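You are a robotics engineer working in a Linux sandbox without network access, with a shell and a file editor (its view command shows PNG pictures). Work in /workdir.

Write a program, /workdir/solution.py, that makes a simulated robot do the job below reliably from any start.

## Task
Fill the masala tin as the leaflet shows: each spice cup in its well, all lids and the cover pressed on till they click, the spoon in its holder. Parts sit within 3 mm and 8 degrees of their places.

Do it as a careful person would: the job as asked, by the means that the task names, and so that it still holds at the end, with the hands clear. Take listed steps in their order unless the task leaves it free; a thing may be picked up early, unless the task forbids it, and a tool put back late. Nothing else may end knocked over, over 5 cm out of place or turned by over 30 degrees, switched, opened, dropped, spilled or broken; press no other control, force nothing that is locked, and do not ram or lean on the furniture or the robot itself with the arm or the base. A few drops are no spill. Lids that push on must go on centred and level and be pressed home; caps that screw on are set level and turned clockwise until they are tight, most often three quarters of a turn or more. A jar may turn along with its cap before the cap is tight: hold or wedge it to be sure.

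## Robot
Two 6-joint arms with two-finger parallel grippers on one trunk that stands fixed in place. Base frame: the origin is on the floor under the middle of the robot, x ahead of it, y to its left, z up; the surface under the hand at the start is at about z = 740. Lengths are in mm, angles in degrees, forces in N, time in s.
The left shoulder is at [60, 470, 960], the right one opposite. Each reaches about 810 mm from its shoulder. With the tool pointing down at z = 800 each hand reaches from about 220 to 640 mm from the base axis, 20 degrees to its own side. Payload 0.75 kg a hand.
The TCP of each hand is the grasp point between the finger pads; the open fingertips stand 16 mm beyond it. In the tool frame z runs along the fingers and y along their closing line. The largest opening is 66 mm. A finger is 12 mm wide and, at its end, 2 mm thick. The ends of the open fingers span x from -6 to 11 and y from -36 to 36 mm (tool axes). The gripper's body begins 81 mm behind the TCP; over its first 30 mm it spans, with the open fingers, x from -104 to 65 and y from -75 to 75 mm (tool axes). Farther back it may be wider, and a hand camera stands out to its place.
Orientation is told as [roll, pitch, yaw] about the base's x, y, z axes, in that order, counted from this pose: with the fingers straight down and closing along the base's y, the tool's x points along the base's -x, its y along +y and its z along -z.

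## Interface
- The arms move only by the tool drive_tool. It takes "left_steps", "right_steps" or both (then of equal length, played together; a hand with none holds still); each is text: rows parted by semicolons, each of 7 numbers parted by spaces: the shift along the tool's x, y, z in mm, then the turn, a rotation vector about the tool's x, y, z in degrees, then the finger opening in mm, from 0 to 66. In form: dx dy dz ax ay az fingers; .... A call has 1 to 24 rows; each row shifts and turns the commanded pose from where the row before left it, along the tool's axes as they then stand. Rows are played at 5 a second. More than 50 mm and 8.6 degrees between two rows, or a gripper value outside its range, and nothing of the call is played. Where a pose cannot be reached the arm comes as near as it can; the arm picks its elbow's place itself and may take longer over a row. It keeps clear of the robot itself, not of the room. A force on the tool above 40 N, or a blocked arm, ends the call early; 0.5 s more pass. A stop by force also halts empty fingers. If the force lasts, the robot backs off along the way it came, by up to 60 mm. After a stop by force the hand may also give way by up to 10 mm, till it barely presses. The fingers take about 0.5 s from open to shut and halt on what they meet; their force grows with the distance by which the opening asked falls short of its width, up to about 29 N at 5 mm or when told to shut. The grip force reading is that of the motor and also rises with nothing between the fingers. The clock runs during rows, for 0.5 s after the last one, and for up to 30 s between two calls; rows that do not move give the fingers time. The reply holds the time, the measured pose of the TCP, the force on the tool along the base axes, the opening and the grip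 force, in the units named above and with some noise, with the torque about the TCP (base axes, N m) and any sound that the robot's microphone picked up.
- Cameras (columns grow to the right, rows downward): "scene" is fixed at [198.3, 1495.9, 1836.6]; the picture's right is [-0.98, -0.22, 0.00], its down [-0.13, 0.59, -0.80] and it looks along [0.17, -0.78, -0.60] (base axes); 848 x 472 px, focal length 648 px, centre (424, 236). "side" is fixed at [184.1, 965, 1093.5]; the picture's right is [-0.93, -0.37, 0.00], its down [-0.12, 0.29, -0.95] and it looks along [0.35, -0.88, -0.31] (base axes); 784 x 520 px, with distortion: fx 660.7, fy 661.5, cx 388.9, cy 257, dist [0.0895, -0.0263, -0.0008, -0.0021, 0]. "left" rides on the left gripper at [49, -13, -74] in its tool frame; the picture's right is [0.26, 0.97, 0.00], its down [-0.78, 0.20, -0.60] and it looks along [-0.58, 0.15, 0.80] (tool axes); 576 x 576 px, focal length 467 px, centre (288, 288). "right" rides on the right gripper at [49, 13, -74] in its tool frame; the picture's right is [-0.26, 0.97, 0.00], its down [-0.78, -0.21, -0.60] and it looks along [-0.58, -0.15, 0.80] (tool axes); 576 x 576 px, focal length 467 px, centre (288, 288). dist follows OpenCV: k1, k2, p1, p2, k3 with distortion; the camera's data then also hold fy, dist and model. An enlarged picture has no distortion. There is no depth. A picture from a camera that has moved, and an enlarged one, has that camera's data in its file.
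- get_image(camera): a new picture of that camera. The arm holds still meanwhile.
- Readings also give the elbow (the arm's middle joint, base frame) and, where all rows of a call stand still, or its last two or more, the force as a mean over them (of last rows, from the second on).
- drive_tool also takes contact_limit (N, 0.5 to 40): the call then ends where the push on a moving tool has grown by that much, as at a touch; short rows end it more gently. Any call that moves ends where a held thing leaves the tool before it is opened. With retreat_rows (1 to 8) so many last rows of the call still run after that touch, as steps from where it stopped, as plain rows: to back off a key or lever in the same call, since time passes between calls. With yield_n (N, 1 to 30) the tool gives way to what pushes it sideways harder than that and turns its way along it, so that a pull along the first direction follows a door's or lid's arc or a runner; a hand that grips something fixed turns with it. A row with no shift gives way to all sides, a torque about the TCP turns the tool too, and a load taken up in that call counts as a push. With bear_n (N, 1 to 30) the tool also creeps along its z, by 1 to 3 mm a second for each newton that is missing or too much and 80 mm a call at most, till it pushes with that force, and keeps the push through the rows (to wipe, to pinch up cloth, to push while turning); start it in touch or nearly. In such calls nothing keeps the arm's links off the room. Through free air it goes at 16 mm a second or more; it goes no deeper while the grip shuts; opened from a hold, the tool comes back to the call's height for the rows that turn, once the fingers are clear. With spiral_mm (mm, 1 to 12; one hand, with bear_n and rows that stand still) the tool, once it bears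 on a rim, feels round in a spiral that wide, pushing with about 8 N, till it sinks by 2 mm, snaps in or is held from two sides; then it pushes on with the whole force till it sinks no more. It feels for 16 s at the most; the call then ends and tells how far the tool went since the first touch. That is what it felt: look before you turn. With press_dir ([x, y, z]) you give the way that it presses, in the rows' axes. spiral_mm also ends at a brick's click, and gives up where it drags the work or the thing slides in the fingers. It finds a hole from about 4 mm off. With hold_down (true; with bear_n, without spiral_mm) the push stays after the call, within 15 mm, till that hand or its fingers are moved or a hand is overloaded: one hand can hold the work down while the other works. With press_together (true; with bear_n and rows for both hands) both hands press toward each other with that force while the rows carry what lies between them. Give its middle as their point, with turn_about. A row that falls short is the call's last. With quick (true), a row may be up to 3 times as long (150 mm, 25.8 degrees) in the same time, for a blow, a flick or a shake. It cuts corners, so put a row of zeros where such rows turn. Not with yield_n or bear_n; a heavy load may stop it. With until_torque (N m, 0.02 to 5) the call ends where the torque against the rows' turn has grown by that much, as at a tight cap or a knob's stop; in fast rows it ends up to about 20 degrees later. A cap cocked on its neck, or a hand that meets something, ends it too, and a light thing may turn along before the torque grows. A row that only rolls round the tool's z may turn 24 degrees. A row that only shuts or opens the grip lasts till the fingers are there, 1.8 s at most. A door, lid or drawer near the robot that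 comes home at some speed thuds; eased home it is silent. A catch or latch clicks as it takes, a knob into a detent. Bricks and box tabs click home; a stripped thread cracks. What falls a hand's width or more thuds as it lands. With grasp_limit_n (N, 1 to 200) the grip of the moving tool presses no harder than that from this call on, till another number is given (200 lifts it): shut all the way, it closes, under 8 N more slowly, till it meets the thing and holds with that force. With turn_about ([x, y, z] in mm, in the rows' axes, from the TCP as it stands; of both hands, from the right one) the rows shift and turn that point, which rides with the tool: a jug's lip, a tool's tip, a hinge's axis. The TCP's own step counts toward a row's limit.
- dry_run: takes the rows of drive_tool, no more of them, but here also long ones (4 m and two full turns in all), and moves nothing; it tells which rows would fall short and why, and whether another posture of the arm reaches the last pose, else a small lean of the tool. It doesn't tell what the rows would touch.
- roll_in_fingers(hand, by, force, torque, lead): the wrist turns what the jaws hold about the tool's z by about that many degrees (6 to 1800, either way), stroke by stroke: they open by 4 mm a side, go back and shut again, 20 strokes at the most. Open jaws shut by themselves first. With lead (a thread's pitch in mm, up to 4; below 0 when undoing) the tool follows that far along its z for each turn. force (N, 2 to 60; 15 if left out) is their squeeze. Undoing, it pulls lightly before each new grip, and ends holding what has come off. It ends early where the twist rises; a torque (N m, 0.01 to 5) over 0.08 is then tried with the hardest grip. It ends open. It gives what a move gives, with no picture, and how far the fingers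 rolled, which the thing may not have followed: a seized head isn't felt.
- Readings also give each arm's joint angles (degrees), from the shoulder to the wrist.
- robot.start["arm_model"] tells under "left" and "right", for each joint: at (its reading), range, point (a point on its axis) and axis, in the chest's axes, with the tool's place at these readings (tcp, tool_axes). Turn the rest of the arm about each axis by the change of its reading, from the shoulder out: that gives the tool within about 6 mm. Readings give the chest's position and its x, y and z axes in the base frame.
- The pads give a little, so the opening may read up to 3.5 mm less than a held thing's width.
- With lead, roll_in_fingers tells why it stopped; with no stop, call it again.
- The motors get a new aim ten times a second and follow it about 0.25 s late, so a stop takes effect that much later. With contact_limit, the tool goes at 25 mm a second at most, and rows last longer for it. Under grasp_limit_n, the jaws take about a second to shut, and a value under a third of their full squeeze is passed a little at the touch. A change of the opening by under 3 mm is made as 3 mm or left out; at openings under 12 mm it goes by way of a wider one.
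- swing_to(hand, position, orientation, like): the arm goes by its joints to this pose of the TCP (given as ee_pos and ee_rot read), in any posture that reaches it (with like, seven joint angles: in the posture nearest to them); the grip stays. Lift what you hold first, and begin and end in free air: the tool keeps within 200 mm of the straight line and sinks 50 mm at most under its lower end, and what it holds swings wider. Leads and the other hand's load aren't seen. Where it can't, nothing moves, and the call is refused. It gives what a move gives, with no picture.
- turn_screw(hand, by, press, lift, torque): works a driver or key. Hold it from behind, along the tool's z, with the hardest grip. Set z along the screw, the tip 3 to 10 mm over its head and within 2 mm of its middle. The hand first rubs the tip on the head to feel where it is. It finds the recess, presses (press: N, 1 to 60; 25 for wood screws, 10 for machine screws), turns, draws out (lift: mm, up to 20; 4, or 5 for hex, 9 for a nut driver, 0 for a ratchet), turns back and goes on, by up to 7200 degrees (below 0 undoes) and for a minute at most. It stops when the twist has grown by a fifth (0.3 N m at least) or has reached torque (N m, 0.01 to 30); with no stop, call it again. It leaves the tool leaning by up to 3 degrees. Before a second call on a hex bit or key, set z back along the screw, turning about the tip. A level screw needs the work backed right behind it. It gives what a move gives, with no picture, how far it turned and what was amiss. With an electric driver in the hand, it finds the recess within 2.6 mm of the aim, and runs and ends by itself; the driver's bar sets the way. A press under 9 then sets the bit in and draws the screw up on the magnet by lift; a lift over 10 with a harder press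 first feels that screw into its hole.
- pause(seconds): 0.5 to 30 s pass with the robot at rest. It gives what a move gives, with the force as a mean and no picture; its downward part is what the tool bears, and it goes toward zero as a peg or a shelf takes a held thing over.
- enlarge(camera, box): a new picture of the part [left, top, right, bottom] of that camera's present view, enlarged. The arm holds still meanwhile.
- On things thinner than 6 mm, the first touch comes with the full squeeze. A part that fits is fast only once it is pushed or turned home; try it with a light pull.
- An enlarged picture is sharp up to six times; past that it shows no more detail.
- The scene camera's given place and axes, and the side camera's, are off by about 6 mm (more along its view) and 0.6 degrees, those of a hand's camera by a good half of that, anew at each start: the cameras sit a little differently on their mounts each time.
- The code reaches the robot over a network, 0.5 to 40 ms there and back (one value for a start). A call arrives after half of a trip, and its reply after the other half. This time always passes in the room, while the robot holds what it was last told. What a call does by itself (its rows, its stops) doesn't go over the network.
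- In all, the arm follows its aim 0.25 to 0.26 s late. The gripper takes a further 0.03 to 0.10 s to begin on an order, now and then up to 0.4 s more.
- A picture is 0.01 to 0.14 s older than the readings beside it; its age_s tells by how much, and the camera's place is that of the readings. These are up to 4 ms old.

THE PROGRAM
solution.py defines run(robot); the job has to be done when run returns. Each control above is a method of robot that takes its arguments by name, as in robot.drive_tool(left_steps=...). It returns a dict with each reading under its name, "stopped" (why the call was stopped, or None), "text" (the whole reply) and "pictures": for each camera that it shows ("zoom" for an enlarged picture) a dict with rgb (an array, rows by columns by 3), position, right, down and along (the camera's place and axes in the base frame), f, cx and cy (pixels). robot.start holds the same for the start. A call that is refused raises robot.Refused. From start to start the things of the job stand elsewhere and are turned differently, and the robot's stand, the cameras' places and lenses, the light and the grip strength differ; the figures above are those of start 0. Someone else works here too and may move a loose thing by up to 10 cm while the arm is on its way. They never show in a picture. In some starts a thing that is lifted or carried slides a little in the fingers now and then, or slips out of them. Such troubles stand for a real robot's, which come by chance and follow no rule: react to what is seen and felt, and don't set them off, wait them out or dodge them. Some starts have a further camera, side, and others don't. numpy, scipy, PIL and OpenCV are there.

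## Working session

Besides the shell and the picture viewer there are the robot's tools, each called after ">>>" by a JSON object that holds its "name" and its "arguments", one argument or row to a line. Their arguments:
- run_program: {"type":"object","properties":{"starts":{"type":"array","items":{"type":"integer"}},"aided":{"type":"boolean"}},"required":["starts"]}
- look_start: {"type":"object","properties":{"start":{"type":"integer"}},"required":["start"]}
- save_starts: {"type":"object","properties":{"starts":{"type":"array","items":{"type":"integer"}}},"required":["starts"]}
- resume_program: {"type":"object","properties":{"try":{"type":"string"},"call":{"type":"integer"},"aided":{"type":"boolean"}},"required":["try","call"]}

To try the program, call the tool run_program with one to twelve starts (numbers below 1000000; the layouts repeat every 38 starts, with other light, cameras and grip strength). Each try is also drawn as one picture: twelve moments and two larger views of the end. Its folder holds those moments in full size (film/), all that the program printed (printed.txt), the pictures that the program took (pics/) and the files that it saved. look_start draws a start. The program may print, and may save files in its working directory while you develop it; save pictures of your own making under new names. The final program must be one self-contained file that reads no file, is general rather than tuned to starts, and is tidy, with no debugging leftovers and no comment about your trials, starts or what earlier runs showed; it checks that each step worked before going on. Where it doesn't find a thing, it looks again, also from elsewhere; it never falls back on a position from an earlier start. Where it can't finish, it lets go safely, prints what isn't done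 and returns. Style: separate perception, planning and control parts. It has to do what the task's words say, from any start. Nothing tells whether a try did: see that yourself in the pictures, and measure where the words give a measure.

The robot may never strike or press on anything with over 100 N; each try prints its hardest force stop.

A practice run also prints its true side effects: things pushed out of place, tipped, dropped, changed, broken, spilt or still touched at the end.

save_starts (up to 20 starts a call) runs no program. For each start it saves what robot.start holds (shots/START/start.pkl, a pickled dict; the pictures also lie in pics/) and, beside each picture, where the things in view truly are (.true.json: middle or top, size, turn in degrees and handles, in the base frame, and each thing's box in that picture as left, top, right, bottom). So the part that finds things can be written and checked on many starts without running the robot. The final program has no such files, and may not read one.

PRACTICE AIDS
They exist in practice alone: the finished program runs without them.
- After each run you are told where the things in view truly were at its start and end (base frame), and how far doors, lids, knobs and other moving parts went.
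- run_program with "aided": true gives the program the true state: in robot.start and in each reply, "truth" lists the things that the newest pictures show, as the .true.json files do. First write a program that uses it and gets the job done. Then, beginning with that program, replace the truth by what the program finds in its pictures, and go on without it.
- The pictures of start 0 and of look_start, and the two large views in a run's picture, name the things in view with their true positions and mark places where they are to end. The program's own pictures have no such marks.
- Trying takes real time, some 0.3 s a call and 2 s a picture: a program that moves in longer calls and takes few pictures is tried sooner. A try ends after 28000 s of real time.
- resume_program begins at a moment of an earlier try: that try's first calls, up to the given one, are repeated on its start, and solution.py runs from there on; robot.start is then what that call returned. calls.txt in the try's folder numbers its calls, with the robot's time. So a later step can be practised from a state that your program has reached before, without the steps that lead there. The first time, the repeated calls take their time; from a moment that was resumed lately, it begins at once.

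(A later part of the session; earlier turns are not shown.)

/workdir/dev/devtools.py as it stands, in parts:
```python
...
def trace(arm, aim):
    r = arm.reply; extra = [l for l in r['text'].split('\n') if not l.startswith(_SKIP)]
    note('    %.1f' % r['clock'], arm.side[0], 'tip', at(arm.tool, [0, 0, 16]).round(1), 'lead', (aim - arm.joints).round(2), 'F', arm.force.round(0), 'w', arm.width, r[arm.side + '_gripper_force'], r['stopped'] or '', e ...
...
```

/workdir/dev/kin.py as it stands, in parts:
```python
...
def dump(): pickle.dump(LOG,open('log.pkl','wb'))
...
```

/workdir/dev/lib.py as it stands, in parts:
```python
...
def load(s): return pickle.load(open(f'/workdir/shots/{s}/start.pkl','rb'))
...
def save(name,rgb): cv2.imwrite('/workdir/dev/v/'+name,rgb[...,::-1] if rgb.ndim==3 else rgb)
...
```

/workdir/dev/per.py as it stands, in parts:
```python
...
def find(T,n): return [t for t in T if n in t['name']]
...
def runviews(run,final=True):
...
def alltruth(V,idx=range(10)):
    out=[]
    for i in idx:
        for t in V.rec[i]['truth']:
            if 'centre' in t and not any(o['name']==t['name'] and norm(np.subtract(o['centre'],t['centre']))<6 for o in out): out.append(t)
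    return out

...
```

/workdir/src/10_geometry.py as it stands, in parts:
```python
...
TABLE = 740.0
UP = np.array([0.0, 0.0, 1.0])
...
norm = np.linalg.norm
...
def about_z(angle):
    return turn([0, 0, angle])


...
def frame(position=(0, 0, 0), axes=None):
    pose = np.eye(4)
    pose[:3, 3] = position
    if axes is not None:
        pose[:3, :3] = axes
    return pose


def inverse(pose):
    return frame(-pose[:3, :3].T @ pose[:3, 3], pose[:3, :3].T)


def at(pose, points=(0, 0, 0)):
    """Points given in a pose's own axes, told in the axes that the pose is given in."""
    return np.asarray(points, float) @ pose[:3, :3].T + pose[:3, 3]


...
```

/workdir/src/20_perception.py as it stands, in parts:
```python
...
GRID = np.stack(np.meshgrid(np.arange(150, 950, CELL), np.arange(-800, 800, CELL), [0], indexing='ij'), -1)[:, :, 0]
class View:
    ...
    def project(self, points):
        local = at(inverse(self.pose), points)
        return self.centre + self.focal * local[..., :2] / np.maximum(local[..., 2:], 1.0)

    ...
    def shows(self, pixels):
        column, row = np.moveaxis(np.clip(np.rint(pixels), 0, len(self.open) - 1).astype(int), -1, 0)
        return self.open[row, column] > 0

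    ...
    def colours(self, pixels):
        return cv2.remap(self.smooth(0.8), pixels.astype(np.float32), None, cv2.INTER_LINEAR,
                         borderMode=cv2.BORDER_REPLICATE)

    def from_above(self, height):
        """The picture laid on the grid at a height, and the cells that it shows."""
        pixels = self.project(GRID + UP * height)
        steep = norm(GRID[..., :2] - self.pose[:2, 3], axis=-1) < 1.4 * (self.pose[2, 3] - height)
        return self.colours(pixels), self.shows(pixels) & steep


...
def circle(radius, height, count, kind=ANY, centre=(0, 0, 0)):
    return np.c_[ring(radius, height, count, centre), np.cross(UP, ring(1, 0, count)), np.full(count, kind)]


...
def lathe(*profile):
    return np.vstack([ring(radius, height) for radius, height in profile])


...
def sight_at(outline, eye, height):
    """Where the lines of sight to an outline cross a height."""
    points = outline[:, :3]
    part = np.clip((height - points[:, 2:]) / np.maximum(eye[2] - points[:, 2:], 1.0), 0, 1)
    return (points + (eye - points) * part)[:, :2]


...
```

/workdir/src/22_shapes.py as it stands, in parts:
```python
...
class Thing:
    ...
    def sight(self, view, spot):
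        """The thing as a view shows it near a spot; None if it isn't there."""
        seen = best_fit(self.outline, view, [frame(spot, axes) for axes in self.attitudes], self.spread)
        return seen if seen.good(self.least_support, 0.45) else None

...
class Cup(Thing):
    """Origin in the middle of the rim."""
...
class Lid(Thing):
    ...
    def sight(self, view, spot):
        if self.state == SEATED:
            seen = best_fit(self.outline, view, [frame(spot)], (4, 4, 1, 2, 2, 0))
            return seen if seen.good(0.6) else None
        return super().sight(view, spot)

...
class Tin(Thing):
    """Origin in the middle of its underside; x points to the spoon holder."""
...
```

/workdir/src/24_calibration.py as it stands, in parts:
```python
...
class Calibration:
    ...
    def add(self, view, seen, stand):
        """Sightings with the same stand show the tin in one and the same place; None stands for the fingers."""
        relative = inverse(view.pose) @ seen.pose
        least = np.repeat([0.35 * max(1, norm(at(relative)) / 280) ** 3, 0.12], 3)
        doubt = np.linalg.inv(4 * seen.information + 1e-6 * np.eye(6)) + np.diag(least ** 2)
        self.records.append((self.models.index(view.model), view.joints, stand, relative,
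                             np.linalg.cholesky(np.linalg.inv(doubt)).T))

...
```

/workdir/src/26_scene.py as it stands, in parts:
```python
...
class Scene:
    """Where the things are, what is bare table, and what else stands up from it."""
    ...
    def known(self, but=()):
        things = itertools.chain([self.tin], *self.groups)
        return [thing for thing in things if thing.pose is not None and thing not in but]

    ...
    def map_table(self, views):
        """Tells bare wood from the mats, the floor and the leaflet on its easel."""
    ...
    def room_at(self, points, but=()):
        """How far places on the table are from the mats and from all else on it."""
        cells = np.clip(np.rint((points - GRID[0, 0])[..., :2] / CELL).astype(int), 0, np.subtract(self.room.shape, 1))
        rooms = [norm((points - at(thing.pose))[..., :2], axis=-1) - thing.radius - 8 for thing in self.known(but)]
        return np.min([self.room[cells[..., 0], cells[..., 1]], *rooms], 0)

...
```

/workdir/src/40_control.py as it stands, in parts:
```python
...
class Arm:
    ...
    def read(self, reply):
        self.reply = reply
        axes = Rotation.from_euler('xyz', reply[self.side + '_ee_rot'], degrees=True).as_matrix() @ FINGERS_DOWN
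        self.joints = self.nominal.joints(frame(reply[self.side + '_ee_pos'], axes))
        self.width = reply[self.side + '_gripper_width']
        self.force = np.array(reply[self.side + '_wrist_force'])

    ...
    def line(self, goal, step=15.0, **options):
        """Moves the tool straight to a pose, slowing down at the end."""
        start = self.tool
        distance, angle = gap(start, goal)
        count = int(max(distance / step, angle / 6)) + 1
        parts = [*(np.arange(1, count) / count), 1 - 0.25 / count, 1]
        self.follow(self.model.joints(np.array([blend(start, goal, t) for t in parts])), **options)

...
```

```bash
cd /workdir/runs && for s in 1 17; do echo "--- $s"; grep -n "tin place" 019_start$s/trace.txt | head -12; awk '/===== spoon/,0' 019_start$s/trace.txt | cut -c1-190; done
```

```text
--- 1
61:tin place [490.26 -48.15 740.  ] [338. -24. 740.] 185.7531045342844 71.55408669162567 568.4707770641497 524.4534113625491
119:tin place [345.04 -26.73 740.  ] [338. -24. 740.] 73.35086879737594 67.61705756589647 567.466004718579 522.7373062862523
162:tin place [345.1  -26.05 739.45] [338. -24. 740.] 72.79417593365486 67.61425605318337 567.466004718579 522.7373062862523
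172:tin place [345.1  -26.05 739.45] [338. -24. 740.] 72.79417593365486 67.61425605318337 567.466004718579 522.7373062862523
284:tin place [345.   -26.42 740.01] [338. -24. 740.] 73.0544521034451 67.61403411906413 567.466004718579 522.7373062862523
331:tin place [344.73 -25.63 739.75] [338. -24. 740.] 72.24180982296184 67.6045115326284 567.466004718579 522.7373062862523
378:tin place [345.17 -26.54 740.34] [338. -24. 740.] 73.25409292748554 67.6183888407161 567.466004718579 522.7373062862523
423:tin place [345.06 -26.53 739.82] [338. -24. 740.] 73.18643888794713 67.61603965376084 567.466004718579 522.7373062862523
465:tin place [344.94 -26.23 739.79] [338. -24. 740.] 72.86518379648078 67.61185410547708 567.466004718579 522.7373062862523
510:tin place [344.46 -26.89 739.91] [338. -24. 740.] 73.19550536326244 67.60758091286587 567.466004718579 522.7373062862523
519:tin place [344.46 -26.89 739.91] [338. -24. 740.] 73.19550536326244 67.60758091286587 567.466004718579 522.7373062862523
564:tin place [344.92 -26.2  739.77] [338. -24. 740.] 72.83073180174802 67.611251398486 567.466004718579 522.7373062862523
===== spoon 0
tin place [345.57 -26.6  740.35] [338. -24. 740.] 73.50190375504337 67.62618817627931 567.466004718579 522.7373062862523
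    722.8 r tip [ 273.1 -402.9 1066. ] lead [-0.1  -1.08  0.06  0.1   0.2   0.48] F [5. 2. 1.] w 65.9 0.2  
    726.2 l tip [562.6 177.7 871.1] lead [-0.09 -0.28 -0.62  0.18 -0.6  -0.58] F [-11.   5.  -0.] w 65.9 0.2  
  view 157 l look_at<inspect<try_to_install<persist
  locate spoon (np.float64(0.57), array([574.11, 130.98, 809.68]), np.float64(1.1))
  find spoon 1 [574. 130. 808.]
pick spoon left 1.36 [ 24.45  56.45  49.31  30.99  62.99 -75.98] lean -28
    728.0 l tip [576.2 124.9 843.8] lead [-0.1  -0.54 -0.07  0.5  -0.67 -0.76] F [-6.  3.  1.] w 34.0 0.1  
    728.9 l tip [574.7 125.8 833. ] lead [-0.15 -0.28 -0.22  0.62 -0.16 -0.43] F [ 3. -2.  2.] w 34.0 0.0  
  view 158 l grip<try_to_install<persist<install
  before grip 0.53 0.8 [-0.15 -0.25  0.78] 0.7
    729.9 l tip [573.7 125.1 832.5] lead [ 0.04 -1.19 -1.29 -0.02  0.5   0.09] F [-2.  2. -3.] w 34.0 0.0  
    730.9 l tip [573.8 124.7 833.1] lead [-0.21 -1.32 -1.06  0.7   0.37 -0.39] F [-4.  2. -2.] w 34.0 0.1  
    732.6 l tip [572.5 124.4 800.9] lead [-0.14 -0.43 -0.59  0.13 -0.41 -0.34] F [-10.   5.   2.] w 34.0 0.0  
    733.5 l tip [575.  123.5 805.7] lead [-0.22 -1.23 -0.6   0.27 -0.37 -0.28] F [-6.  2. -3.] w 34.0 0.0  
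    734.5 l tip [574.4 123.7 802. ] lead [-0.2  -1.37 -0.37  0.25 -0.05 -0.27] F [11. -5. -1.] w 34.0 0.1  
    735.4 l tip [574.2 123.3 804.6] lead [-0.23 -1.3  -0.7   0.22 -0.07 -0.38] F [-5.  2. -2.] w 34.0 0.0  
    736.3 l tip [574.4 123.3 805.7] lead [-0.25 -1.36 -0.2   0.35 -0.44 -0.54] F [ 2. -0.  0.] w 3.8 33.4  
    737.1 l tip [574.3 123.2 805.7] lead [-0.26 -1.35 -0.23  0.35 -0.42 -0.55] F [ 2. -2. -0.] w 3.8 32.8  
    738.8 l tip [574.5 123.5 831.2] lead [-0.3  -2.2  -0.87  0.4   0.09 -0.19] F [ 2. -2. -4.] w 3.8 32.7  
    740.0 l tip [575.9 123.8 857.3] lead [-0.2  -2.35 -0.52  0.2   0.03 -0.48] F [ 5. -2. -4.] w 3.8 33.1  
  view 159 l check_load<lift<try_to_install<persist
  in hand 0.5 0.63 0.65 [2.83 0.   8.62] [ 0.9  -0.22  9.61] [1.17 1.97 0.  ]
place spoon [0.45] [0]
    743.0 l tip [342.1 -47.  899.4] lead [-0.12 -2.25  0.43  0.73 -0.53 -0.22] F [  9. -10.  -2.] w 3.8 33.0  
  view 160 l check_load<hover<set_down<try_to_install
  in hand 0.72 0.72 0.66 [ 0.9  -0.22  9.61] [ 1.77 -0.23  9.65] [ 0.09 -1.07 -0.  ]
  tin 0.66 0.17 [346.02 -26.88 741.95] -99.8 0.1
  hover 33 [-16.87 -97.86 -57.87] 0.5
    745.2 l tip [ 326.  -143.5  897.8] lead [-0.08 -0.16 -1.14  0.53  0.09 -0.36] F [-9. 15. -1.] w 3.8 33.0  
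    747.1 l tip [ 324.8 -146.4  842.3] lead [-0.3  -0.73  0.72  0.62 -0.95 -0.72] F [-1.  1.  2.] w 3.8 33.3  
  view 161 l check_load<hover<set_down<try_to_install
  in hand 0.36 0.57 0.67 [ 0.9  -0.22  9.61] [ 1.84  0.01 10.47] [ 0.75 -6.49  0.02]
  hover 33 [1.14 8.14 0.13] 6.6
--- 17
60:tin place [462.18 -69.58 740.  ] [354. -20. 740.] 173.5480719263868 72.04116816307035 569.6611417350518 539.7626913563441
118:tin place [360.73 -19.62 740.  ] [354. -20. 740.] 72.05666299318511 69.00067418224553 568.8657815666096 538.5246130634204
162:tin place [359.15 -18.97 739.62] [354. -20. 740.] 70.67108712155672 68.971102890962 568.8657815666096 538.5246130634204
207:tin place [358.65 -19.53 740.34] [354. -20. 740.] 70.8716155137479 68.95956230151758 568.8657815666096 538.5246130634204
256:tin place [359.54 -18.47 739.24] [354. -20. 740.] 70.47234979923559 68.98178805179049 568.8657815666096 538.5246130634204
305:tin place [358.84 -20.11 741.85] [354. -20. 740.] 71.45836714659852 68.96940775241971 568.8657815666096 538.5246130634204
350:tin place [358.88 -19.22 739.74] [354. -20. 740.] 70.73088549430679 68.96471881038126 568.8657815666096 538.5246130634204
392:tin place [359.11 -19.08 739.56] [354. -20. 740.] 70.74058572299734 68.97006300283799 568.8657815666096 538.5246130634204
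432:tin place [359.56 -19.03 739.96] [354. -20. 740.] 70.93678443626541 68.97874296617239 568.8657815666096 538.5246130634204
441:tin place [359.56 -19.03 739.96] [354. -20. 740.] 70.93678443626541 68.97874296617239 568.8657815666096 538.5246130634204
488:tin place [359.65 -19.09 740.51] [354. -20. 740.] 71.03864120158096 68.9806331833556 568.8657815666096 538.5246130634204
533:tin place [359.87 -18.74 740.46] [354. -20. 740.] 70.86306935674547 68.9861994472525 568.8657815666096 538.5246130634204
===== spoon 0
tin place [359.34 -20.08 739.94] [354. -20. 740.] 71.6960152188225 68.97269415107637 568.8657815666096 538.5246130634204
    621.4 r tip [ 285.5 -401.1 1060.5] lead [ 0.25 -0.6  -0.47 -0.33  0.5   0.02] F [6. 3. 2.] w 66.0 0.0  
    624.9 l tip [574.6 177.9 858.4] lead [ 0.09 -0.38 -1.02  0.37 -0.2  -0.22] F [-10.   4.  -0.] w 66.0 0.1  
  view 131 l look_at<inspect<try_to_install<persist
  locate spoon (np.float64(0.66), array([583.68, 130.76, 809.06]), np.float64(0.7))
pick spoon left 0.93 [ 25.58  57.33  47.51  28.04  63.92 -78.39] lean -28
    626.4 l tip [581.3 124.3 843.2] lead [-0.   -0.1  -1.6   0.6   0.3  -0.03] F [-12.   6.   0.] w 34.0 0.0  
    627.4 l tip [583.3 125.3 833.6] lead [-0.08 -0.3  -0.9   0.36 -0.07  0.2 ] F [ 1. -1.  3.] w 34.0 0.1  
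  view 132 l grip<try_to_install<persist<install
  before grip 0.57 0.78 [0.24 0.   0.11] 0.9
    629.2 l tip [585.3 124.3 805. ] lead [ 0.11 -0.48 -0.25  0.08 -0.3   0.18] F [ 1. -2.  4.] w 34.0 0.1  
    630.2 l tip [583.5 124.3 804.8] lead [-0.01 -1.27 -0.52  0.13  0.08  0.1 ] F [ 1. -1. -1.] w 34.0 0.0  
    631.1 l tip [583.  124.5 806.9] lead [ 0.08 -1.4  -0.3   0.12 -0.78  0.12] F [-10.   5.   0.] w 3.7 33.3  
    631.9 l tip [583.  124.5 807. ] lead [ 0.07 -1.35 -0.39  0.13 -0.7   0.03] F [-10.   5.  -1.] w 3.7 32.7  
    633.6 l tip [583.3 125.  830.7] lead [ 0.04 -2.34 -1.34  0.13  0.46  0.15] F [ 2. -1. -5.] w 3.7 32.7  
    634.7 l tip [583.1 125.3 854.9] lead [ 0.05 -2.3  -1.33 -0.06  0.31  0.45] F [ 2. -1. -4.] w 3.7 33.4  
  view 133 l check_load<lift<try_to_install<persist
  in hand 0.63 0.67 0.78 [2.83 0.   8.62] [ 2.57  0.05 10.06] [1.28 1.43 0.  ]
place spoon [0.48] [0]
    637.8 l tip [351.2 -50.5 902.5] lead [ 0.18 -2.13 -0.08  0.54 -0.38 -0.18] F [  9. -11.  -1.] w 3.7 32.4  
  view 134 l check_load<hover<set_down<try_to_install
  in hand 0.61 0.62 0.79 [ 2.57  0.05 10.06] [ 3.05 -0.    9.33] [ 0.14 -0.46  0.  ]
  tin 0.73 0.15 [359.56 -20.22 741.5 ] -105.9 0.1
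  hover 33 [-24.84 -85.98 -60.17] 0.8
    639.8 l tip [ 324.8 -135.6  901.1] lead [ 0.16  0.56 -2.98 -0.13  1.06  0.29] F [-7. 14. -2.] w 3.7 33.0  
    641.7 l tip [ 325.9 -137.   840.3] lead [ 0.03 -0.37 -0.47  0.14 -0.14 -0.2 ] F [ 2. -2.  2.] w 3.7 33.7  
  view 135 l check_load<hover<set_down<try_to_install
  in hand 0.38 0.53 0.81 [ 2.57  0.05 10.06] [ 2.52  0.15 10.02] [ 0.8  -6.29  0.  ]
  hover 33 [1.64 7.06 1.56] 6.3
```

```bash
cd /workdir/runs && grep -v "^    \|find\|view" 019_start12/trace.txt | cut -c1-200 | grep -v calibration | tail -70
```

```text
  before grip 0.86 1.0 [-0.15  0.02  0.02] 0.2
  in hand 0.79 0.8 0.86 [5.15 0.   5.76] [ 5.06 -0.01  5.22] [ 0.3  -0.19  0.  ]
place cardamom cup [0.13] [-164]
  in hand 0.59 0.59 0.85 [ 5.06 -0.01  5.22] [4.9  0.01 5.21] [ 0.02 -0.01  0.  ]
  tin 0.59 0.37 [473.89 -74.25 739.95] -90.5 0.1
  hover 17 [  1.82   0.34 -77.25] 0.4
  in hand 0.61 0.61 0.85 [ 5.06 -0.01  5.22] [ 4.88 -0.01  5.2 ] [ 0.02  0.08 -0.  ]
  tin 0.58 0.25 [473.55 -73.83 739.26] -90.6 0.1
  hover 17 [-0.32 -0.11 -1.9 ] 0.4
  lowered [ 0.33 -1.28 -0.62] [-3.1  4.   2.1]
  in hand 0.61 0.61 0.85 [ 5.06 -0.01  5.22] [4.9  0.02 5.2 ] [-0.05  0.08  0.  ]
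  sunk [-1.32  0.02  1.38] 0.1
  locate cardamom cup (np.float64(0.67), array([474.18, -74.95, 780.27]), np.float64(0.3))
  tin 0.59 0.67 [474.14 -74.32 740.28] -90.7 0.5
confirm cardamom cup [ 0.3  -0.01 -0.01] 0.6 90.7
===== rock salt cup 3
tin place [474.14 -74.32 740.28] [478. -36. 740.] 186.01087903626555 168.73327338918932 654.9033326029719 604.9345410440367
  locate rock salt cup (np.float64(0.74), array([321.16, 336.16, 784.47]), np.float64(0.4))
pick rock salt cup left 3.9 [  4.57  23.18 129.59  42.43  51.76  31.03] lean 36
  before grip 0.83 1.0 [ 0.04 -0.46  0.14] 0.3
  in hand 0.74 0.78 0.86 [5.44 0.   5.95] [5.69 0.04 5.07] [-0.21 -0.09 -0.  ]
place rock salt cup [3.17] [-160]
  in hand 0.53 0.53 0.86 [5.69 0.04 5.07] [5.45 0.06 5.11] [ 0.11  0.01 -0.  ]
  tin 0.62 0.36 [474.29 -74.23 740.17] -90.6 0.2
  hover 17 [  0.59  -0.33 -76.26] 0.7
  in hand 0.59 0.6 0.87 [5.69 0.04 5.07] [5.42 0.03 5.13] [ 0.19  0.06 -0.  ]
  tin 0.63 0.25 [475.51 -74.87 739.93] -90.9 0.2
  hover 17 [ -2.54   2.94 -12.9 ] 1.5
  in hand 0.6 0.61 0.87 [5.69 0.04 5.07] [5.45 0.03 5.14] [ 0.18  0.01 -0.  ]
  tin 0.59 0.25 [476.8  -75.64 740.07] -92.0 0.1
  hover 17 [ -2.56   3.15 -12.58] 1.9
  in hand 0.58 0.58 0.86 [5.69 0.04 5.07] [5.42 0.03 5.13] [ 0.15  0.06 -0.  ]
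  tin 0.6 0.26 [478.06 -75.89 740.19] -93.0 0.2
  hover 17 [ -2.4    2.97 -12.34] 2.0
  lowered [ 6.75 -5.97 26.72] [-7.2  7.8 23.8]
  in hand 0.62 0.63 0.86 [5.69 0.04 5.07] [5.42 0.03 5.15] [ 0.2   0.03 -0.  ]
  sunk [-7.58 -4.65 28.75] 3.0
  in hand 0.59 0.6 0.86 [5.69 0.04 5.07] [5.45 0.05 5.1 ] [ 0.09  0.02 -0.  ]
  tin 0.62 0.27 [481.32 -77.01 740.15] -94.3 0.2
  hover 17 [  2.36   1.35 -13.38] 1.7
  in hand 0.6 0.6 0.86 [5.69 0.04 5.07] [5.44 0.05 5.1 ] [ 0.1   0.05 -0.  ]
  tin 0.6 0.27 [484.58 -79.   740.24] -95.7 0.2
  hover 17 [  1.69   0.98 -12.08] 1.8
  in hand 0.58 0.58 0.86 [5.69 0.04 5.07] [5.44 0.04 5.12] [ 0.15  0.03 -0.  ]
  tin 0.58 0.27 [487.41 -79.34 740.  ] -96.2 0.2
  hover 17 [  1.     2.3  -11.94] 1.4
  in hand 0.56 0.57 0.86 [5.69 0.04 5.07] [5.45 0.04 5.12] [ 0.11  0.03 -0.  ]
  tin 0.59 0.26 [488.94 -80.04 740.07] -98.2 0.1
  hover 17 [  1.73   1.72 -12.14] 2.0
  lowered [ 7.28 -5.76 25.77] [-14.9  11.4  23.2]
  in hand 0.57 0.58 0.86 [5.69 0.04 5.07] [5.42 0.03 5.14] [ 0.21  0.05 -0.  ]
  sunk [-7.12 -5.88 27.79] 3.0
  in hand 0.54 0.55 0.86 [5.69 0.04 5.07] [5.45 0.03 5.15] [ 0.14 -0.02  0.  ]
  tin 0.6 0.27 [495.28 -80.26 740.31] -99.4 0.1
  hover 17 [  4.09   0.17 -10.68] 1.3
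  in hand 0.55 0.56 0.86 [5.69 0.04 5.07] [5.44 0.04 5.14] [ 0.16  0.01 -0.  ]
  tin 0.56 0.26 [499.03 -82.26 740.08] -100.8 0.2
  hover 17 [  3.08   0.89 -10.78] 1.8
  in hand 0.57 0.57 0.86 [5.69 0.04 5.07] [5.44 0.03 5.17] [ 0.21 -0.01  0.  ]
  tin 0.54 0.26 [502.52 -82.9  740.12] -100.9 0.1
  hover 17 [  1.4    2.64 -10.8 ] 1.2
  in hand 0.54 0.55 0.86 [5.69 0.04 5.07] [5.45 0.05 5.13] [0.1 0.  0. ]
  tin 0.58 0.26 [503.05 -82.99 740.16] -102.8 0.2
  hover 17 [  3.05   1.3  -10.8 ] 2.0
  lowered [-1.38 -0.57 24.73] [-12.1   8.1  16.1]
  in hand 0.55 0.56 0.85 [5.69 0.04 5.07] [5.45 0.06 5.12] [0.08 0.02 0.  ]
  sunk [-0.34  1.47 26.73] 2.6
  in hand 0.58 0.58 0.86 [5.69 0.04 5.07] [5.46 0.05 5.13] [ 0.1  -0.01  0.  ]
  tin 0.6 0.28 [504.91 -81.25 740.52] -105.0 0.3
  hover 17 [ -1.04  -7.94 -31.44] 5.0
```

View /workdir/runs/019_start12/film.png

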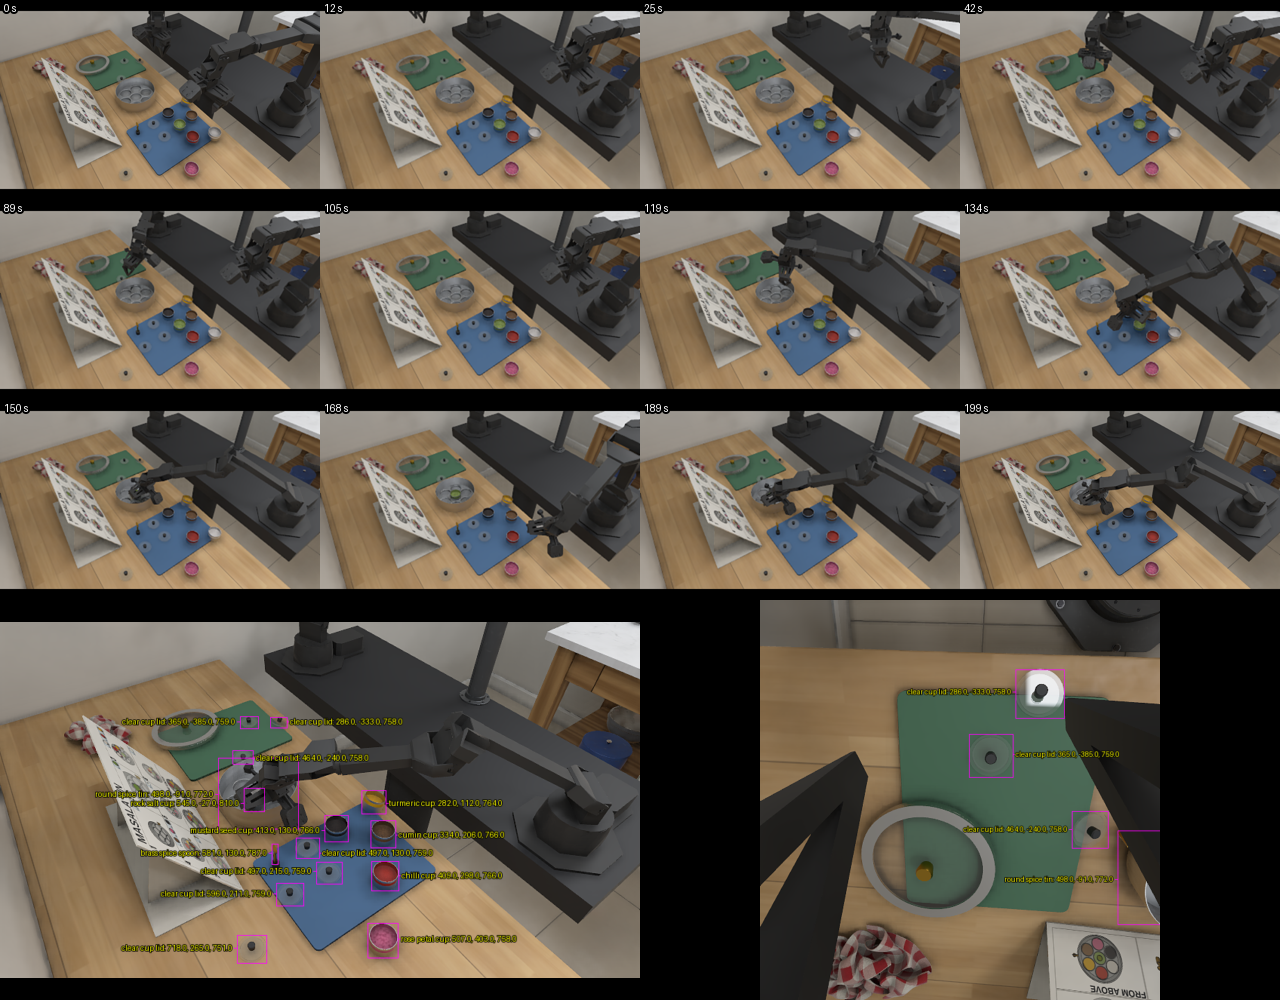

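```bash
cd /workdir/dev && cat >> per.py <<'E'

def surveyed(run):
    global note
    V=runviews(run); views=[V[i] for i in range(10)]; sc=Scene(); old=note; note=lambda *a:None
    for g in [[sc.tin]]+sc.groups: sc.find(g,views)
    T=alltruth(V); yaw=find(T,'round')[0]['yaw']; sc.tin.pose=frame([*at(sc.tin.pose)[:2],740],about_z(yaw))
    sc.map_table(views); note=old; return sc
def roommap(sc):
    r=sc.room_at(GRID,but=[sc.tin]); im=np.dstack([np.clip(r*2,0,255)]*3).astype('uint8'); im[sc.room==0]=(0,0,160)
    P=lambda p:(int((p[1]+800)/2),int((p[0]-150)/2))
    for t in sc.known(): cv2.circle(im,P(at(t.pose)),int(t.radius/2),(255,0,0),1)
    cv2.circle(im,P(at(sc.tin.pose,Tin.holder)),4,(255,0,0),1); cv2.line(im,P((sc.edge,-800)),P((sc.edge,800)),(0,255,0))
    return np.ascontiguousarray(im[::-1,::-1])
E
cat > t.py <<'E'
from per import *
import per
sc=surveyed('019_start12'); pickle.dump(sc,open('scene12.pkl','wb'))
save('z.png',cv2.resize(roommap(sc),None,fx=1.5,fy=1.5)); print(sc.edge)
E
python t.py; grep "tin place\|holder\|  tin" ../runs/019_start12/trace.txt | head -20
```

```text
486.0
  tin 0.67 0.8 [472.4  -71.66 740.15] -31.0 0.3
  tin 0.65 0.82 [472.16 -72.91 739.74] -30.7 0.5
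  holder -90.66331980308888
  tin 0.66 0.84 [472.01 -72.27 740.03] -90.6 0.6
tin place [473.   -72.54 740.  ] [478. -36. 740.] 183.11012203772415 167.68825870898627 654.1955426454531 604.0019875148029
  tin 0.65 0.77 [473.   -72.56 739.99] -90.6 0.2
  tin 0.66 0.74 [473.01 -72.74 739.83] -90.6 0.2
  tin 0.64 0.84 [472.9  -72.51 740.1 ] -90.6 0.4
  tin 0.65 0.84 [472.5  -71.95 739.94] -90.6 0.5
  tin 0.66 0.83 [472.89 -72.54 740.15] -90.5 0.4
  tin 0.65 0.84 [472.05 -71.98 741.79] -90.3 1.0
  tin 0.62 0.84 [473.34 -73.98 740.77] -90.2 0.1
  tin 0.64 0.86 [471.37 -73.88 739.38] -90.7 0.5
  tin 0.66 0.85 [473.4  -74.05 740.26] -90.7 0.3
  tin 0.64 0.8 [473.52 -74.09 740.12] -90.6 0.3
tin place [473.75 -74.21 740.  ] [478. -36. 740.] 185.6480701256525 168.73179207938492 654.9033326029719 604.9345410440367
  tin 0.59 0.37 [473.89 -74.25 739.95] -90.5 0.1
  tin 0.58 0.25 [473.55 -73.83 739.26] -90.6 0.1
  tin 0.59 0.67 [474.14 -74.32 740.28] -90.7 0.5
tin place [474.14 -74.32 740.28] [478. -36. 740.] 186.01087903626555 168.73327338918932 654.9033326029719 604.9345410440367
numpy/_core/fromnumeric.py:3860: RuntimeWarning: Mean of empty slice.
  return _methods._mean(a, axis=axis, dtype=dtype,
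numpy/_core/_methods.py:136: RuntimeWarning: invalid value encountered in divide
  ret = um.true_divide(
```

View /workdir/dev/v/z.png

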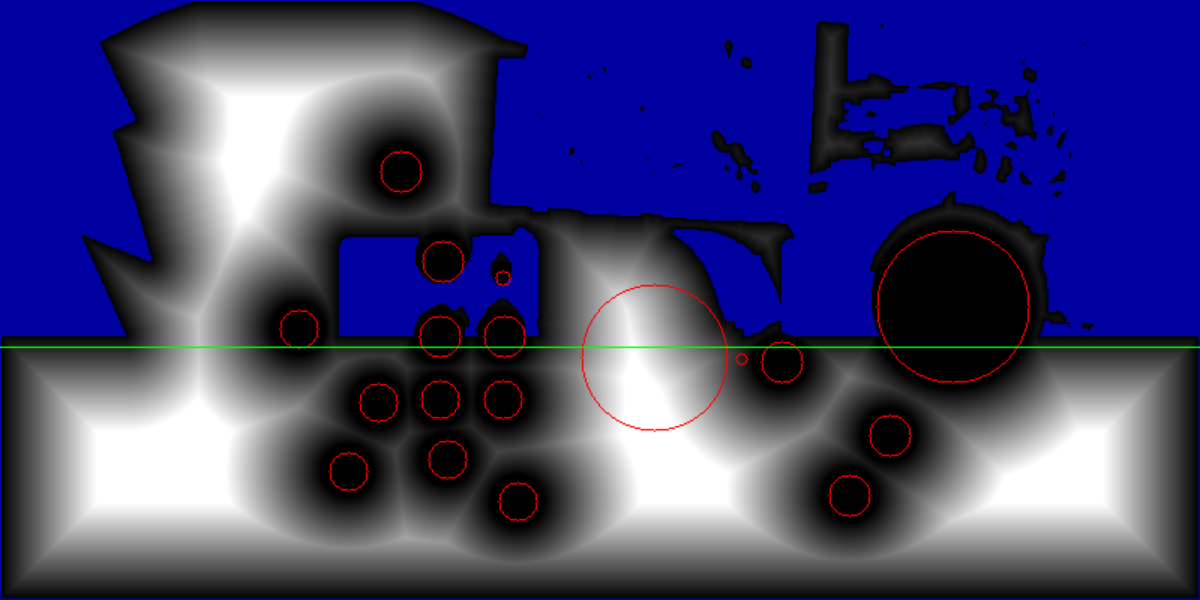

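```bash
cd /workdir/dev && cat > t.py <<'E'
from per import *
runs=[os.path.basename(d) for d in sorted(glob.glob('/workdir/runs/012_*')+glob.glob('/workdir/runs/01[89]_*'))]
seen=set()
for run in runs:
    s=run.split('start')[1]
    if s in seen: continue
    seen.add(s); V=runviews(run); out=[]
    for idx in (range(5),range(5,10)):
        W=[]
        for i in idx:
            c,m=V[i].from_above(TABLE); t=np.log(c+3)@np.float32([[1,0,1/3],[-1,-1,1/3],[0,1,1/3]]); W.append((t[...,0]-t[...,1])[m])
        W=np.concatenate(W); out.append(np.percentile(W,[20,30,40,50,60,70,80,95]).round(2))
    print(run,*out)
E
python t.py
```

```text
012_start10 [0.12 0.18 0.33 0.59 0.66 0.69 0.72 0.78] [-0.04  0.09  0.17  0.38  0.58  0.61  0.64  0.7 ]
012_start11 [-0.05  0.    0.1   0.2   0.46  0.54  0.58  0.66] [-0.1   0.06  0.39  0.48  0.52  0.55  0.58  0.63]
012_start21 [-0.06 -0.    0.09  0.14  0.41  0.51  0.55  0.61] [-0.02  0.12  0.45  0.53  0.55  0.56  0.58  0.61]
012_start24 [0.02 0.06 0.14 0.18 0.47 0.56 0.6  0.69] [-0.04  0.22  0.45  0.49  0.5   0.52  0.54  0.57]
012_start25 [0.04 0.1  0.26 0.34 0.52 0.57 0.61 0.67] [-0.15  0.07  0.23  0.43  0.5   0.52  0.54  0.58]
012_start28 [0.09 0.2  0.32 0.44 0.62 0.66 0.68 0.73] [-0.08  0.04  0.11  0.22  0.3   0.54  0.57  0.62]
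012_start3 [0.05 0.15 0.35 0.54 0.58 0.6  0.63 0.68] [-0.01  0.1   0.18  0.39  0.57  0.62  0.64  0.69]
012_start34 [-0.06 -0.02  0.08  0.25  0.45  0.49  0.53  0.59] [-0.1   0.02  0.09  0.31  0.5   0.53  0.55  0.59]
012_start36 [0.09 0.13 0.23 0.4  0.58 0.65 0.68 0.78] [0.15 0.25 0.43 0.71 0.75 0.78 0.8  0.86]
012_start4 [-0.02  0.07  0.22  0.44  0.5   0.53  0.55  0.6 ] [-0.11  0.02  0.15  0.26  0.47  0.53  0.55  0.6 ]
012_start5 [-0.06 -0.01  0.09  0.2   0.45  0.51  0.54  0.6 ] [-0.1   0.09  0.23  0.51  0.54  0.55  0.57  0.61]
012_start8 [0.01 0.06 0.16 0.31 0.53 0.59 0.62 0.69] [0.   0.16 0.33 0.54 0.57 0.58 0.6  0.64]
018_start0 [-0.08  0.01  0.14  0.41  0.46  0.49  0.51  0.56] [-0.13 -0.01  0.07  0.29  0.48  0.5   0.52  0.56]
018_start1 [0.13 0.18 0.27 0.42 0.64 0.69 0.72 0.79] [-0.02  0.11  0.31  0.52  0.55  0.57  0.59  0.63]
018_start2 [-0.02  0.05  0.1   0.28  0.49  0.53  0.56  0.61] [-0.05  0.06  0.21  0.51  0.55  0.57  0.59  0.63]
018_start6 [-0.02  0.05  0.17  0.36  0.54  0.57  0.6   0.66] [-0.05  0.07  0.21  0.46  0.59  0.63  0.65  0.71]
018_start7 [0.03 0.09 0.14 0.31 0.54 0.57 0.6  0.65] [-0.1  -0.02  0.11  0.4   0.44  0.46  0.48  0.53]
018_start9 [0.06 0.13 0.19 0.35 0.57 0.62 0.65 0.72] [-0.07  0.09  0.26  0.54  0.57  0.59  0.61  0.65]
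019_start12 [-0.35 -0.29 -0.18 -0.12  0.14  0.21  0.25  0.3 ] [-0.09  0.04  0.25  0.44  0.47  0.48  0.5   0.54]
019_start13 [0.01 0.05 0.12 0.26 0.5  0.55 0.58 0.65] [-0.08  0.05  0.18  0.49  0.54  0.56  0.58  0.61]
019_start14 [-0.02  0.08  0.16  0.39  0.51  0.55  0.57  0.62] [-0.08  0.05  0.15  0.5   0.55  0.57  0.59  0.64]
019_start15 [-0.08  0.    0.11  0.36  0.45  0.49  0.52  0.57] [-0.08  0.06  0.15  0.45  0.55  0.58  0.6   0.65]
019_start16 [-0.02  0.06  0.21  0.48  0.53  0.56  0.58  0.63] [-0.08  0.06  0.13  0.38  0.54  0.56  0.58  0.62]
019_start17 [-0.09 -0.03  0.05  0.14  0.4   0.45  0.48  0.55] [-0.09  0.03  0.34  0.41  0.44  0.45  0.47  0.5 ]
```

```bash
cd /workdir/dev && cat >> per.py <<'E'
def allruns(pats=('012_*','01[89]_*','02*','03*')):
    out={}
    for p in pats:
        for d in sorted(glob.glob('/workdir/runs/'+p)):
            if os.path.exists(d+'/views.pkl') and os.path.exists(d+'/trace.txt') and 'sweep<survey' in open(d+'/trace.txt').read(3000): out[int(d.split('start')[1])]=os.path.basename(d)
    return [out[k] for k in sorted(out)]
E
cat > t.py <<'E'
from per import *
D=[]
for run in allruns():
    V=runviews(run); T=alltruth(V)
    for idx in (range(5),range(5,10)):
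        views=[V[i] for i in idx]; C=np.concatenate([c[m] for c,m in (v.from_above(TABLE) for v in views)]); w=np.log((C[:,0]+3)/(C[:,2]+3)); wood=np.median(C[w>np.percentile(w,80)-0.15],0)
        for sp in Cup.tints:
            t=find(T,sp)[0]; cup=Cup(sp)
            for v in views:
                p=np.array(t['centre'])+UP*18
                if not v.shows(v.project(p)): continue
                s=cup.sight(v,p)
                if not s: continue
                spice = lathe((6, -13.5), (12, -13.5), (18, -13.5)); pose=s.pose
                px = v.project(at(pose, spice[norm(sight_at(spice, at(inverse(pose) @ v.pose), 0), axis=1) < 22])); px=px[v.shows(px)]
                if len(px)<12: continue
                D.append((run,v.model.side,sp,np.median(v.colours(px[None])[0],0),wood))
        print(run,wood.round(),flush=True)
pickle.dump(D,open('tints.pkl','wb'))
E
python t.py | paste - - ; cat > t2.py <<'E'
from per import *
D=pickle.load(open('tints.pkl','rb')); W=np.exp(np.mean([np.log(d[4]) for d in D],0)); print(W)
M=np.array([[3, 0, 0.5], [-3, -2, 0.5], [0, 2, 0.5]])
for sp in Cup.tints:
    a=np.array([np.log(d[3]+3) for d in D if d[2]==sp]); b=np.array([np.log(d[3]*W/d[4]+3) for d in D if d[2]==sp])
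    print(sp,len(a),(a@M).std(0),(b@M).std(0),(np.exp(np.median(b,0))-3).round(), np.sort(norm((b-np.median(b,0))@M,axis=1))[-3:])
E
python t2.py
```

```text
018_start0 [132. 112.  79.]	018_start0 [165. 138.  98.]
019_start1 [144. 105.  69.]	019_start1 [142. 114.  78.]
018_start2 [153. 121.  86.]	018_start2 [174. 137.  96.]
018_start3 [141. 110.  74.]	018_start3 [158. 126.  85.]
019_start4 [147. 120.  84.]	019_start4 [149. 116.  84.]
018_start5 [137. 112.  79.]	018_start5 [160. 130.  90.]
018_start6 [120.  96.  65.]	018_start6 [152. 120.  80.]
018_start7 [169. 137.  92.]	018_start7 [188. 161. 116.]
018_start8 [116.  91.  61.]	018_start8 [166. 132.  91.]
018_start9 [113.  88.  58.]	018_start9 [160. 125.  86.]
019_start12 [126. 122.  98.]	019_start12 [149. 123.  90.]
019_start13 [131. 104.  72.]	019_start13 [177. 141.  99.]
019_start14 [171. 138.  96.]	019_start14 [158. 125.  86.]
019_start15 [108.  92.  64.]	019_start15 [133. 107.  72.]
019_start16 [153. 126.  84.]	019_start16 [175. 142.  97.]
019_start17 [148. 125.  91.]	019_start17 [180. 153. 113.]
[155.85 126.43  88.33]
cardamom 47 [0.11 0.08 0.16] [0.03 0.03 0.14] [110. 125.  68.] [0.31 0.36 0.36]
rock salt 27 [0.07 0.04 0.19] [0.02 0.02 0.1 ] [167. 161. 155.] [0.14 0.22 0.32]
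chilli 39 [0.15 0.07 0.21] [0.07 0.02 0.16] [130.  49.  42.] [0.31 0.32 0.33]
turmeric 40 [0.13 0.12 0.21] [0.02 0.07 0.19] [164. 123.  35.] [0.38 0.4  0.44]
cumin 35 [0.13 0.08 0.19] [0.03 0.03 0.13] [95. 71. 52.] [0.28 0.39 0.42]
rose petal 43 [0.14 0.06 0.18] [0.05 0.03 0.17] [155.  79. 102.] [0.34 0.35 0.38]
mustard 72 [0.14 0.07 0.22] [0.03 0.03 0.19] [53. 48. 46.] [0.4  0.44 0.44]
```

```bash
cd /workdir/runs && n=$(grep -n SETBACK 019_start14/trace.txt | head -1 | cut -d: -f1); sed -n "$((n-22)),\$p" 019_start14/trace.txt | cut -c1-170 | grep -v "lead" | head -70; echo; sed -n "$((n-6)),$((n+3))p" 019_start14/trace.txt | cut -c1-330;  n=$(grep -n SETBACK 019_start16/trace.txt | head -1 | cut -d: -f1); sed -n "$((n-12)),$((n+22))p" 019_start16/trace.txt | cut -c1-330
```

```text
  view 37 l look_at<inspect<try_to_install<persist
  locate cardamom cup (np.float64(0.76), array([345.29,  47.36, 780.44]), np.float64(0.4))
  tin 0.66 0.56 [344.59  47.43 739.96] -83.0 0.6
confirm cardamom cup [0.17 0.25 0.49] 0.2 83.0
===== rock salt cup 3
tin place [344.59  47.43 739.96] [338.  24. 740.] 47.65826133958804 32.95019627754872 522.3140202846437 563.5787115187578
  view 38 l look_at<inspect<try_to_install<persist
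  locate rock salt cup (np.float64(0.83), array([324.95, 319.67, 783.58]), np.float64(0.3))
pick rock salt cup left 0.07 [ 24.35  17.44 126.22  10.92  40.68  41.44] lean 8
  view 39 l grip<try_to_install<persist<install
  before grip 0.75 1.0 [ 0.02  0.16 -0.13] 0.3
SETBACK the left arm was stopped: stopped in row 6 (left hand): the held thing left the tool; the commanded pose is now the measured one
tin place [344.59  47.43 739.96] [338.  24. 740.] 47.65826133958804 32.95019627754872 522.3140202846437 563.5787115187578
  view 40 l look_at<inspect<try_to_install<persist
  locate rock salt cup (np.float64(0.86), array([327.3 , 318.72, 783.45]), np.float64(0.1))
pick rock salt cup left 0.05 [ 25.55  18.54 124.27   8.22  42.82  26.83] lean 8
  view 41 l grip<try_to_install<persist<install
  before grip 0.8 1.0 [ 0.36  0.13 -0.48] 0.4
  view 42 l check_load<lift<try_to_install<persist
  in hand 0.56 0.76 0.83 [3.2  0.   5.05] [ 4.41 -0.03  4.36] [-0.01  0.01 -0.  ]
place rock salt cup [-0.03] [-32]
  view 43 l check_load<hover<set_down<try_to_install
  in hand 0.48 0.49 0.83 [ 4.41 -0.03  4.36] [ 4.32 -0.01  4.58] [ 0.09 -0.2   0.  ]
  tin 0.71 0.46 [344.58  47.06 739.89] -83.0 0.0
  hover 17 [  2.41   0.27 -79.65] 0.7
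  view 44 l check_load<hover<set_down<try_to_install
  in hand 0.56 0.57 0.83 [ 4.41 -0.03  4.36] [ 4.36 -0.04  4.52] [ 0.12 -0.17  0.  ]
  tin 0.66 0.39 [344.7   46.83 739.8 ] -83.0 0.2
  hover 17 [-0.29 -0.66 -0.31] 0.5
  lowered [0.33 0.4  0.66] [-0.7  1.7  1.7]
  view 45 l check_load<set_down<try_to_install<persist
  in hand 0.59 0.59 0.83 [ 4.41 -0.03  4.36] [ 4.38 -0.04  4.48] [ 0.08 -0.18  0.  ]
  sunk [-0.5   0.13  2.66] 0.2
  view 46 l look_at<inspect<try_to_install<persist
  locate rock salt cup (np.float64(0.59), array([369.36, 104.04, 779.69]), np.float64(1.2))
  tin 0.62 0.8 [344.82  46.9  739.84] -83.1 0.2
confirm rock salt cup [-0.37  0.45  0.07] 1.0 83.1
===== chilli cup 2
tin place [344.82  46.9  739.84] [338.  24. 740.] 47.38709658390788 32.941242993630304 522.3140202846437 563.5787115187578
  view 47 l look_at<inspect<try_to_install<persist
  locate chilli cup (np.float64(0.79), array([472.81, 497.1 , 774.66]), np.float64(0.3))
pick chilli cup left 0.18 [ -2.6   31.06 102.49  -1.86  47.09 -54.  ] lean 4
  view 48 l grip<try_to_install<persist<install
  before grip 0.8 1.0 [-0.   -0.06 -0.15] 0.1
  view 49 l check_load<lift<try_to_install<persist
  in hand 0.77 0.79 0.84 [2.85 0.   5.01] [ 3.04 -0.03  4.56] [-0.09 -0.08 -0.  ]
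place chilli cup [0.13] [-100]
  view 50 l check_load<hover<set_down<try_to_install
  in hand 0.75 0.75 0.83 [ 3.04 -0.03  4.56] [ 2.95 -0.02  4.69] [ 0.02  0.1  -0.  ]
  tin 0.72 0.47 [344.46  46.93 740.09] -83.2 0.2
  hover 17 [  1.06  -1.75 -76.62] 0.3
  view 51 l check_load<hover<set_down<try_to_install
  in hand 0.78 0.78 0.83 [ 3.04 -0.03  4.56] [ 2.96 -0.02  4.67] [ 0.03  0.11 -0.  ]
  tin 0.74 0.38 [344.24  47.17 739.55] -83.0 0.3
  hover 17 [-1.76  0.99 -1.26] 0.4
  lowered [-0.35  0.23  0.55] [-2.6  2.7  1.3]
  view 52 l check_load<set_down<try_to_install<persist
  in hand 0.79 0.79 0.83 [ 3.04 -0.03  4.56] [ 2.97 -0.03  4.62] [ 0.05  0.15 -0.  ]
  sunk [ 0.36 -0.21  2.55] 0.3
  view 53 l look_at<inspect<try_to_install<persist
  locate chilli cup (np.float64(0.77), array([405.32,  55.15, 780.09]), np.float64(0.4))
  tin 0.67 0.8 [344.48  47.22 739.52] -83.0 0.3
confirm chilli cup [-0.29 -0.32  0.85] 0.1 83.0
===== turmeric cup 1
tin place [344.48  47.22 739.52] [338.  24. 740.] 47.43614680235781 32.94561426264906 522.3140202846437 563.5787115187578
  view 54 l look_at<inspect<try_to_install<persist
  locate turmeric cup (np.float64(0.83), array([301.38, 220.94, 783.55]), np.float64(0.6))
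pick turmeric cup left 0.51 [  43.46   20.82  119.55    7.05   41.21 -140.37] lean -4
  view 55 l grip<try_to_install<persist<install
  before grip 0.87 1.0 [-0.38 -0.12 -0.11] 0.5

  before grip 0.75 1.0 [ 0.02  0.16 -0.13] 0.3
    199.7 l tip [326.4 320.5 793.5] lead [ 0.13 -1.03 -0.01 -0.06 -0.25  0.31] F [ 0. -0. -0.] w 66.0 0.1  
    201.3 l tip [326.7 320.1 771.6] lead [-0.09 -0.58  0.28  0.33 -0.29 -0.26] F [-2.  1.  2.] w 66.0 0.0  
    202.2 l tip [327.2 320.  771.4] lead [ 0.06 -1.08  0.02  0.02  0.14  0.01] F [-0.  1.  1.] w 53.0 13.6  
    203.0 l tip [327.4 320.1 771.5] lead [ 0.05 -1.1   0.1   0.14  0.03 -0.19] F [ 2. -1. -0.] w 52.7 12.8  
    205.4 l tip [329.6 319.3 796. ] lead [ 0.03 -1.88 -0.05  0.    0.36  0.35] F [-1.  1. -1.] w 17.0 0.0 stopped in row 6 (left hand): the held thing left the tool; the commanded pose is now the measured one ['stopped in row 6 (left hand): the held thing left the tool; the commanded pose is now the measured one']
SETBACK the left arm was stopped: stopped in row 6 (left hand): the held thing left the tool; the commanded pose is now the measured one
    207.1 l tip [329.4 318.8 795.8] lead [ 0.06 -1.05 -0.06 -0.06  0.09  0.16] F [ 2. -1. -2.] w 58.1 0.0  
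    207.9 l tip [329.4 318.8 795.8] lead [ 0.06 -1.05 -0.06 -0.06  0.09  0.16] F [ 2. -1. -2.] w 58.1 0.0  
    209.4 l tip [329.2 318.8 826.9] lead [ 0.05 -1.48 -0.39 -0.08 -0.08 -0.13] F [-0.  0. -5.] w 58.1 0.0  
  view 46 l grip<try_to_install<persist<install
  before grip 0.77 1.0 [ 0.18 -0.18 -0.09] 0.3
    228.8 l tip [447.8 488.2 765.1] lead [ 0.29 -0.4  -0.48 -0.15  0.2   0.27] F [-4.  0.  2.] w 66.1 0.1  
    229.8 l tip [445.6 488.1 765.1] lead [ 0.15 -1.06 -0.6   0.14  0.41  0.03] F [-1. -0. -1.] w 66.1 0.2  
    230.7 l tip [445.6 488.1 765.2] lead [ 0.15 -1.1  -0.48  0.2   0.28 -0.22] F [ 3. -1.  0.] w 52.1 12.9  
    231.4 l tip [445.5 488.1 765.2] lead [ 0.15 -1.08 -0.5   0.2   0.29 -0.22] F [ 4.  0. -0.] w 52.1 12.8  
    233.2 l tip [446.1 487.6 791.3] lead [ 0.19 -1.59 -0.85  0.04  0.56 -0.06] F [ 2. -0. -6.] w 52.1 13.4  
    234.3 l tip [445.9 486.9 816.1] lead [ 0.19 -1.76 -1.01  0.04  0.61  0.1 ] F [ 2. -0. -6.] w 52.1 12.5  
  view 47 l check_load<lift<try_to_install<persist
  in hand 0.77 0.79 0.83 [2.85 0.   5.01] [ 3.12 -0.1   5.46] [ 0.31 -0.04  0.  ]
place chilli cup [0.11] [-100]
    236.1 l tip [463.3 458.1 869.4] lead [ 50.58  31.32 -54.47   1.79  18.78 -64.42] F [-1. -0.  1.] w 22.4 0.1 stopped in row 4 (left hand): the held thing left the tool; the commanded pose is now the measured one ['stopped in row 4 (left hand): the held thing left the tool; the commanded pose is now the measured one']
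SETBACK the left arm was stopped: stopped in row 4 (left hand): the held thing left the tool; the commanded pose is now the measured one
    237.8 l tip [462.  456.1 869.8] lead [-0.03 -1.15 -0.49  0.08  0.28 -0.04] F [ 3. -0. -2.] w 57.7 0.1  
    238.5 l tip [462.  456.1 869.9] lead [-0.03 -1.14 -0.49  0.08  0.26 -0.04] F [ 3.  0. -4.] w 57.7 0.2  
    240.0 l tip [462.  454.8 901.5] lead [-0.03 -1.8  -0.65  0.1   0.11 -0.11] F [ 2. -0. -5.] w 57.7 0.0  
tin place [348.74  24.67 739.69] [342.  20. 740.] 47.15473979541375 41.932899455570514 529.0552721072671 570.006996580247
    241.8 l tip [447.4 473.1 850.6] lead [-0.24  0.04 -0.22  0.05 -0.16 -0.03] F [ 1. -1.  3.] w 65.8 0.0  
  view 48 l look_at<inspect<try_to_install<persist
  locate chilli cup None
  find chilli cup 1 [467. 483. 776.]
pick chilli cup left 0.15 [  1.35  29.21 105.99  -7.16  44.18 -56.07] lean 4
    243.9 l tip [468.8 479.6 840.7] lead [-0.38 -0.36 -0.76  0.22 -0.15 -0.28] F [-6.  0.  1.] w 65.8 0.2  
    245.5 l tip [467.9 482.2 785.5] lead [-0.16 -0.24 -0.08  0.15 -0.17 -0.18] F [ 1. -0.  4.] w 65.8 0.0  
  view 49 l grip<try_to_install<persist<install
  before grip 0.82 1.0 [ 0.37  0.23 -0.1 ] 0.2
    247.1 l tip [468.1 481.4 763.3] lead [-0.03 -0.47 -0.41 -0.13 -0.36  0.15] F [-4.  0.  2.] w 65.8 0.0  
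    248.0 l tip [468.5 481.8 763.4] lead [-0.07 -1.05 -0.45  0.22  0.11 -0.31] F [2. 0. 1.] w 52.8 12.3  
    248.7 l tip [468.7 481.4 763.4] lead [-0.05 -1.07 -0.39  0.02  0.05 -0.15] F [-1. -0. -1.] w 52.8 12.4  
    250.5 l tip [470.1 480.8 789.2] lead [-0.07 -1.82 -0.46 -0.08  0.06  0.17] F [ 3. -1. -6.] w 52.8 12.2  
    251.6 l tip [470.8 480.5 814.6] lead [-0.07 -1.93 -0.5   0.06 -0.19 -0.01] F [ 0. -1. -7.] w 52.8 12.0  
  view 50 l check_load<lift<try_to_install<persist
  in hand 0.66 0.77 0.83 [2.85 0.   5.01] [ 2.82 -0.09  3.79] [ 0.28  0.28 -0.  ]
place chilli cup [0.14] [-100]
    256.8 l tip [406.5  15.2 863.3] lead [ 0.06 -0.05 -1.7   0.12  0.7  -0.35] F [-2.  1.  1.] w 52.8 12.4  
```

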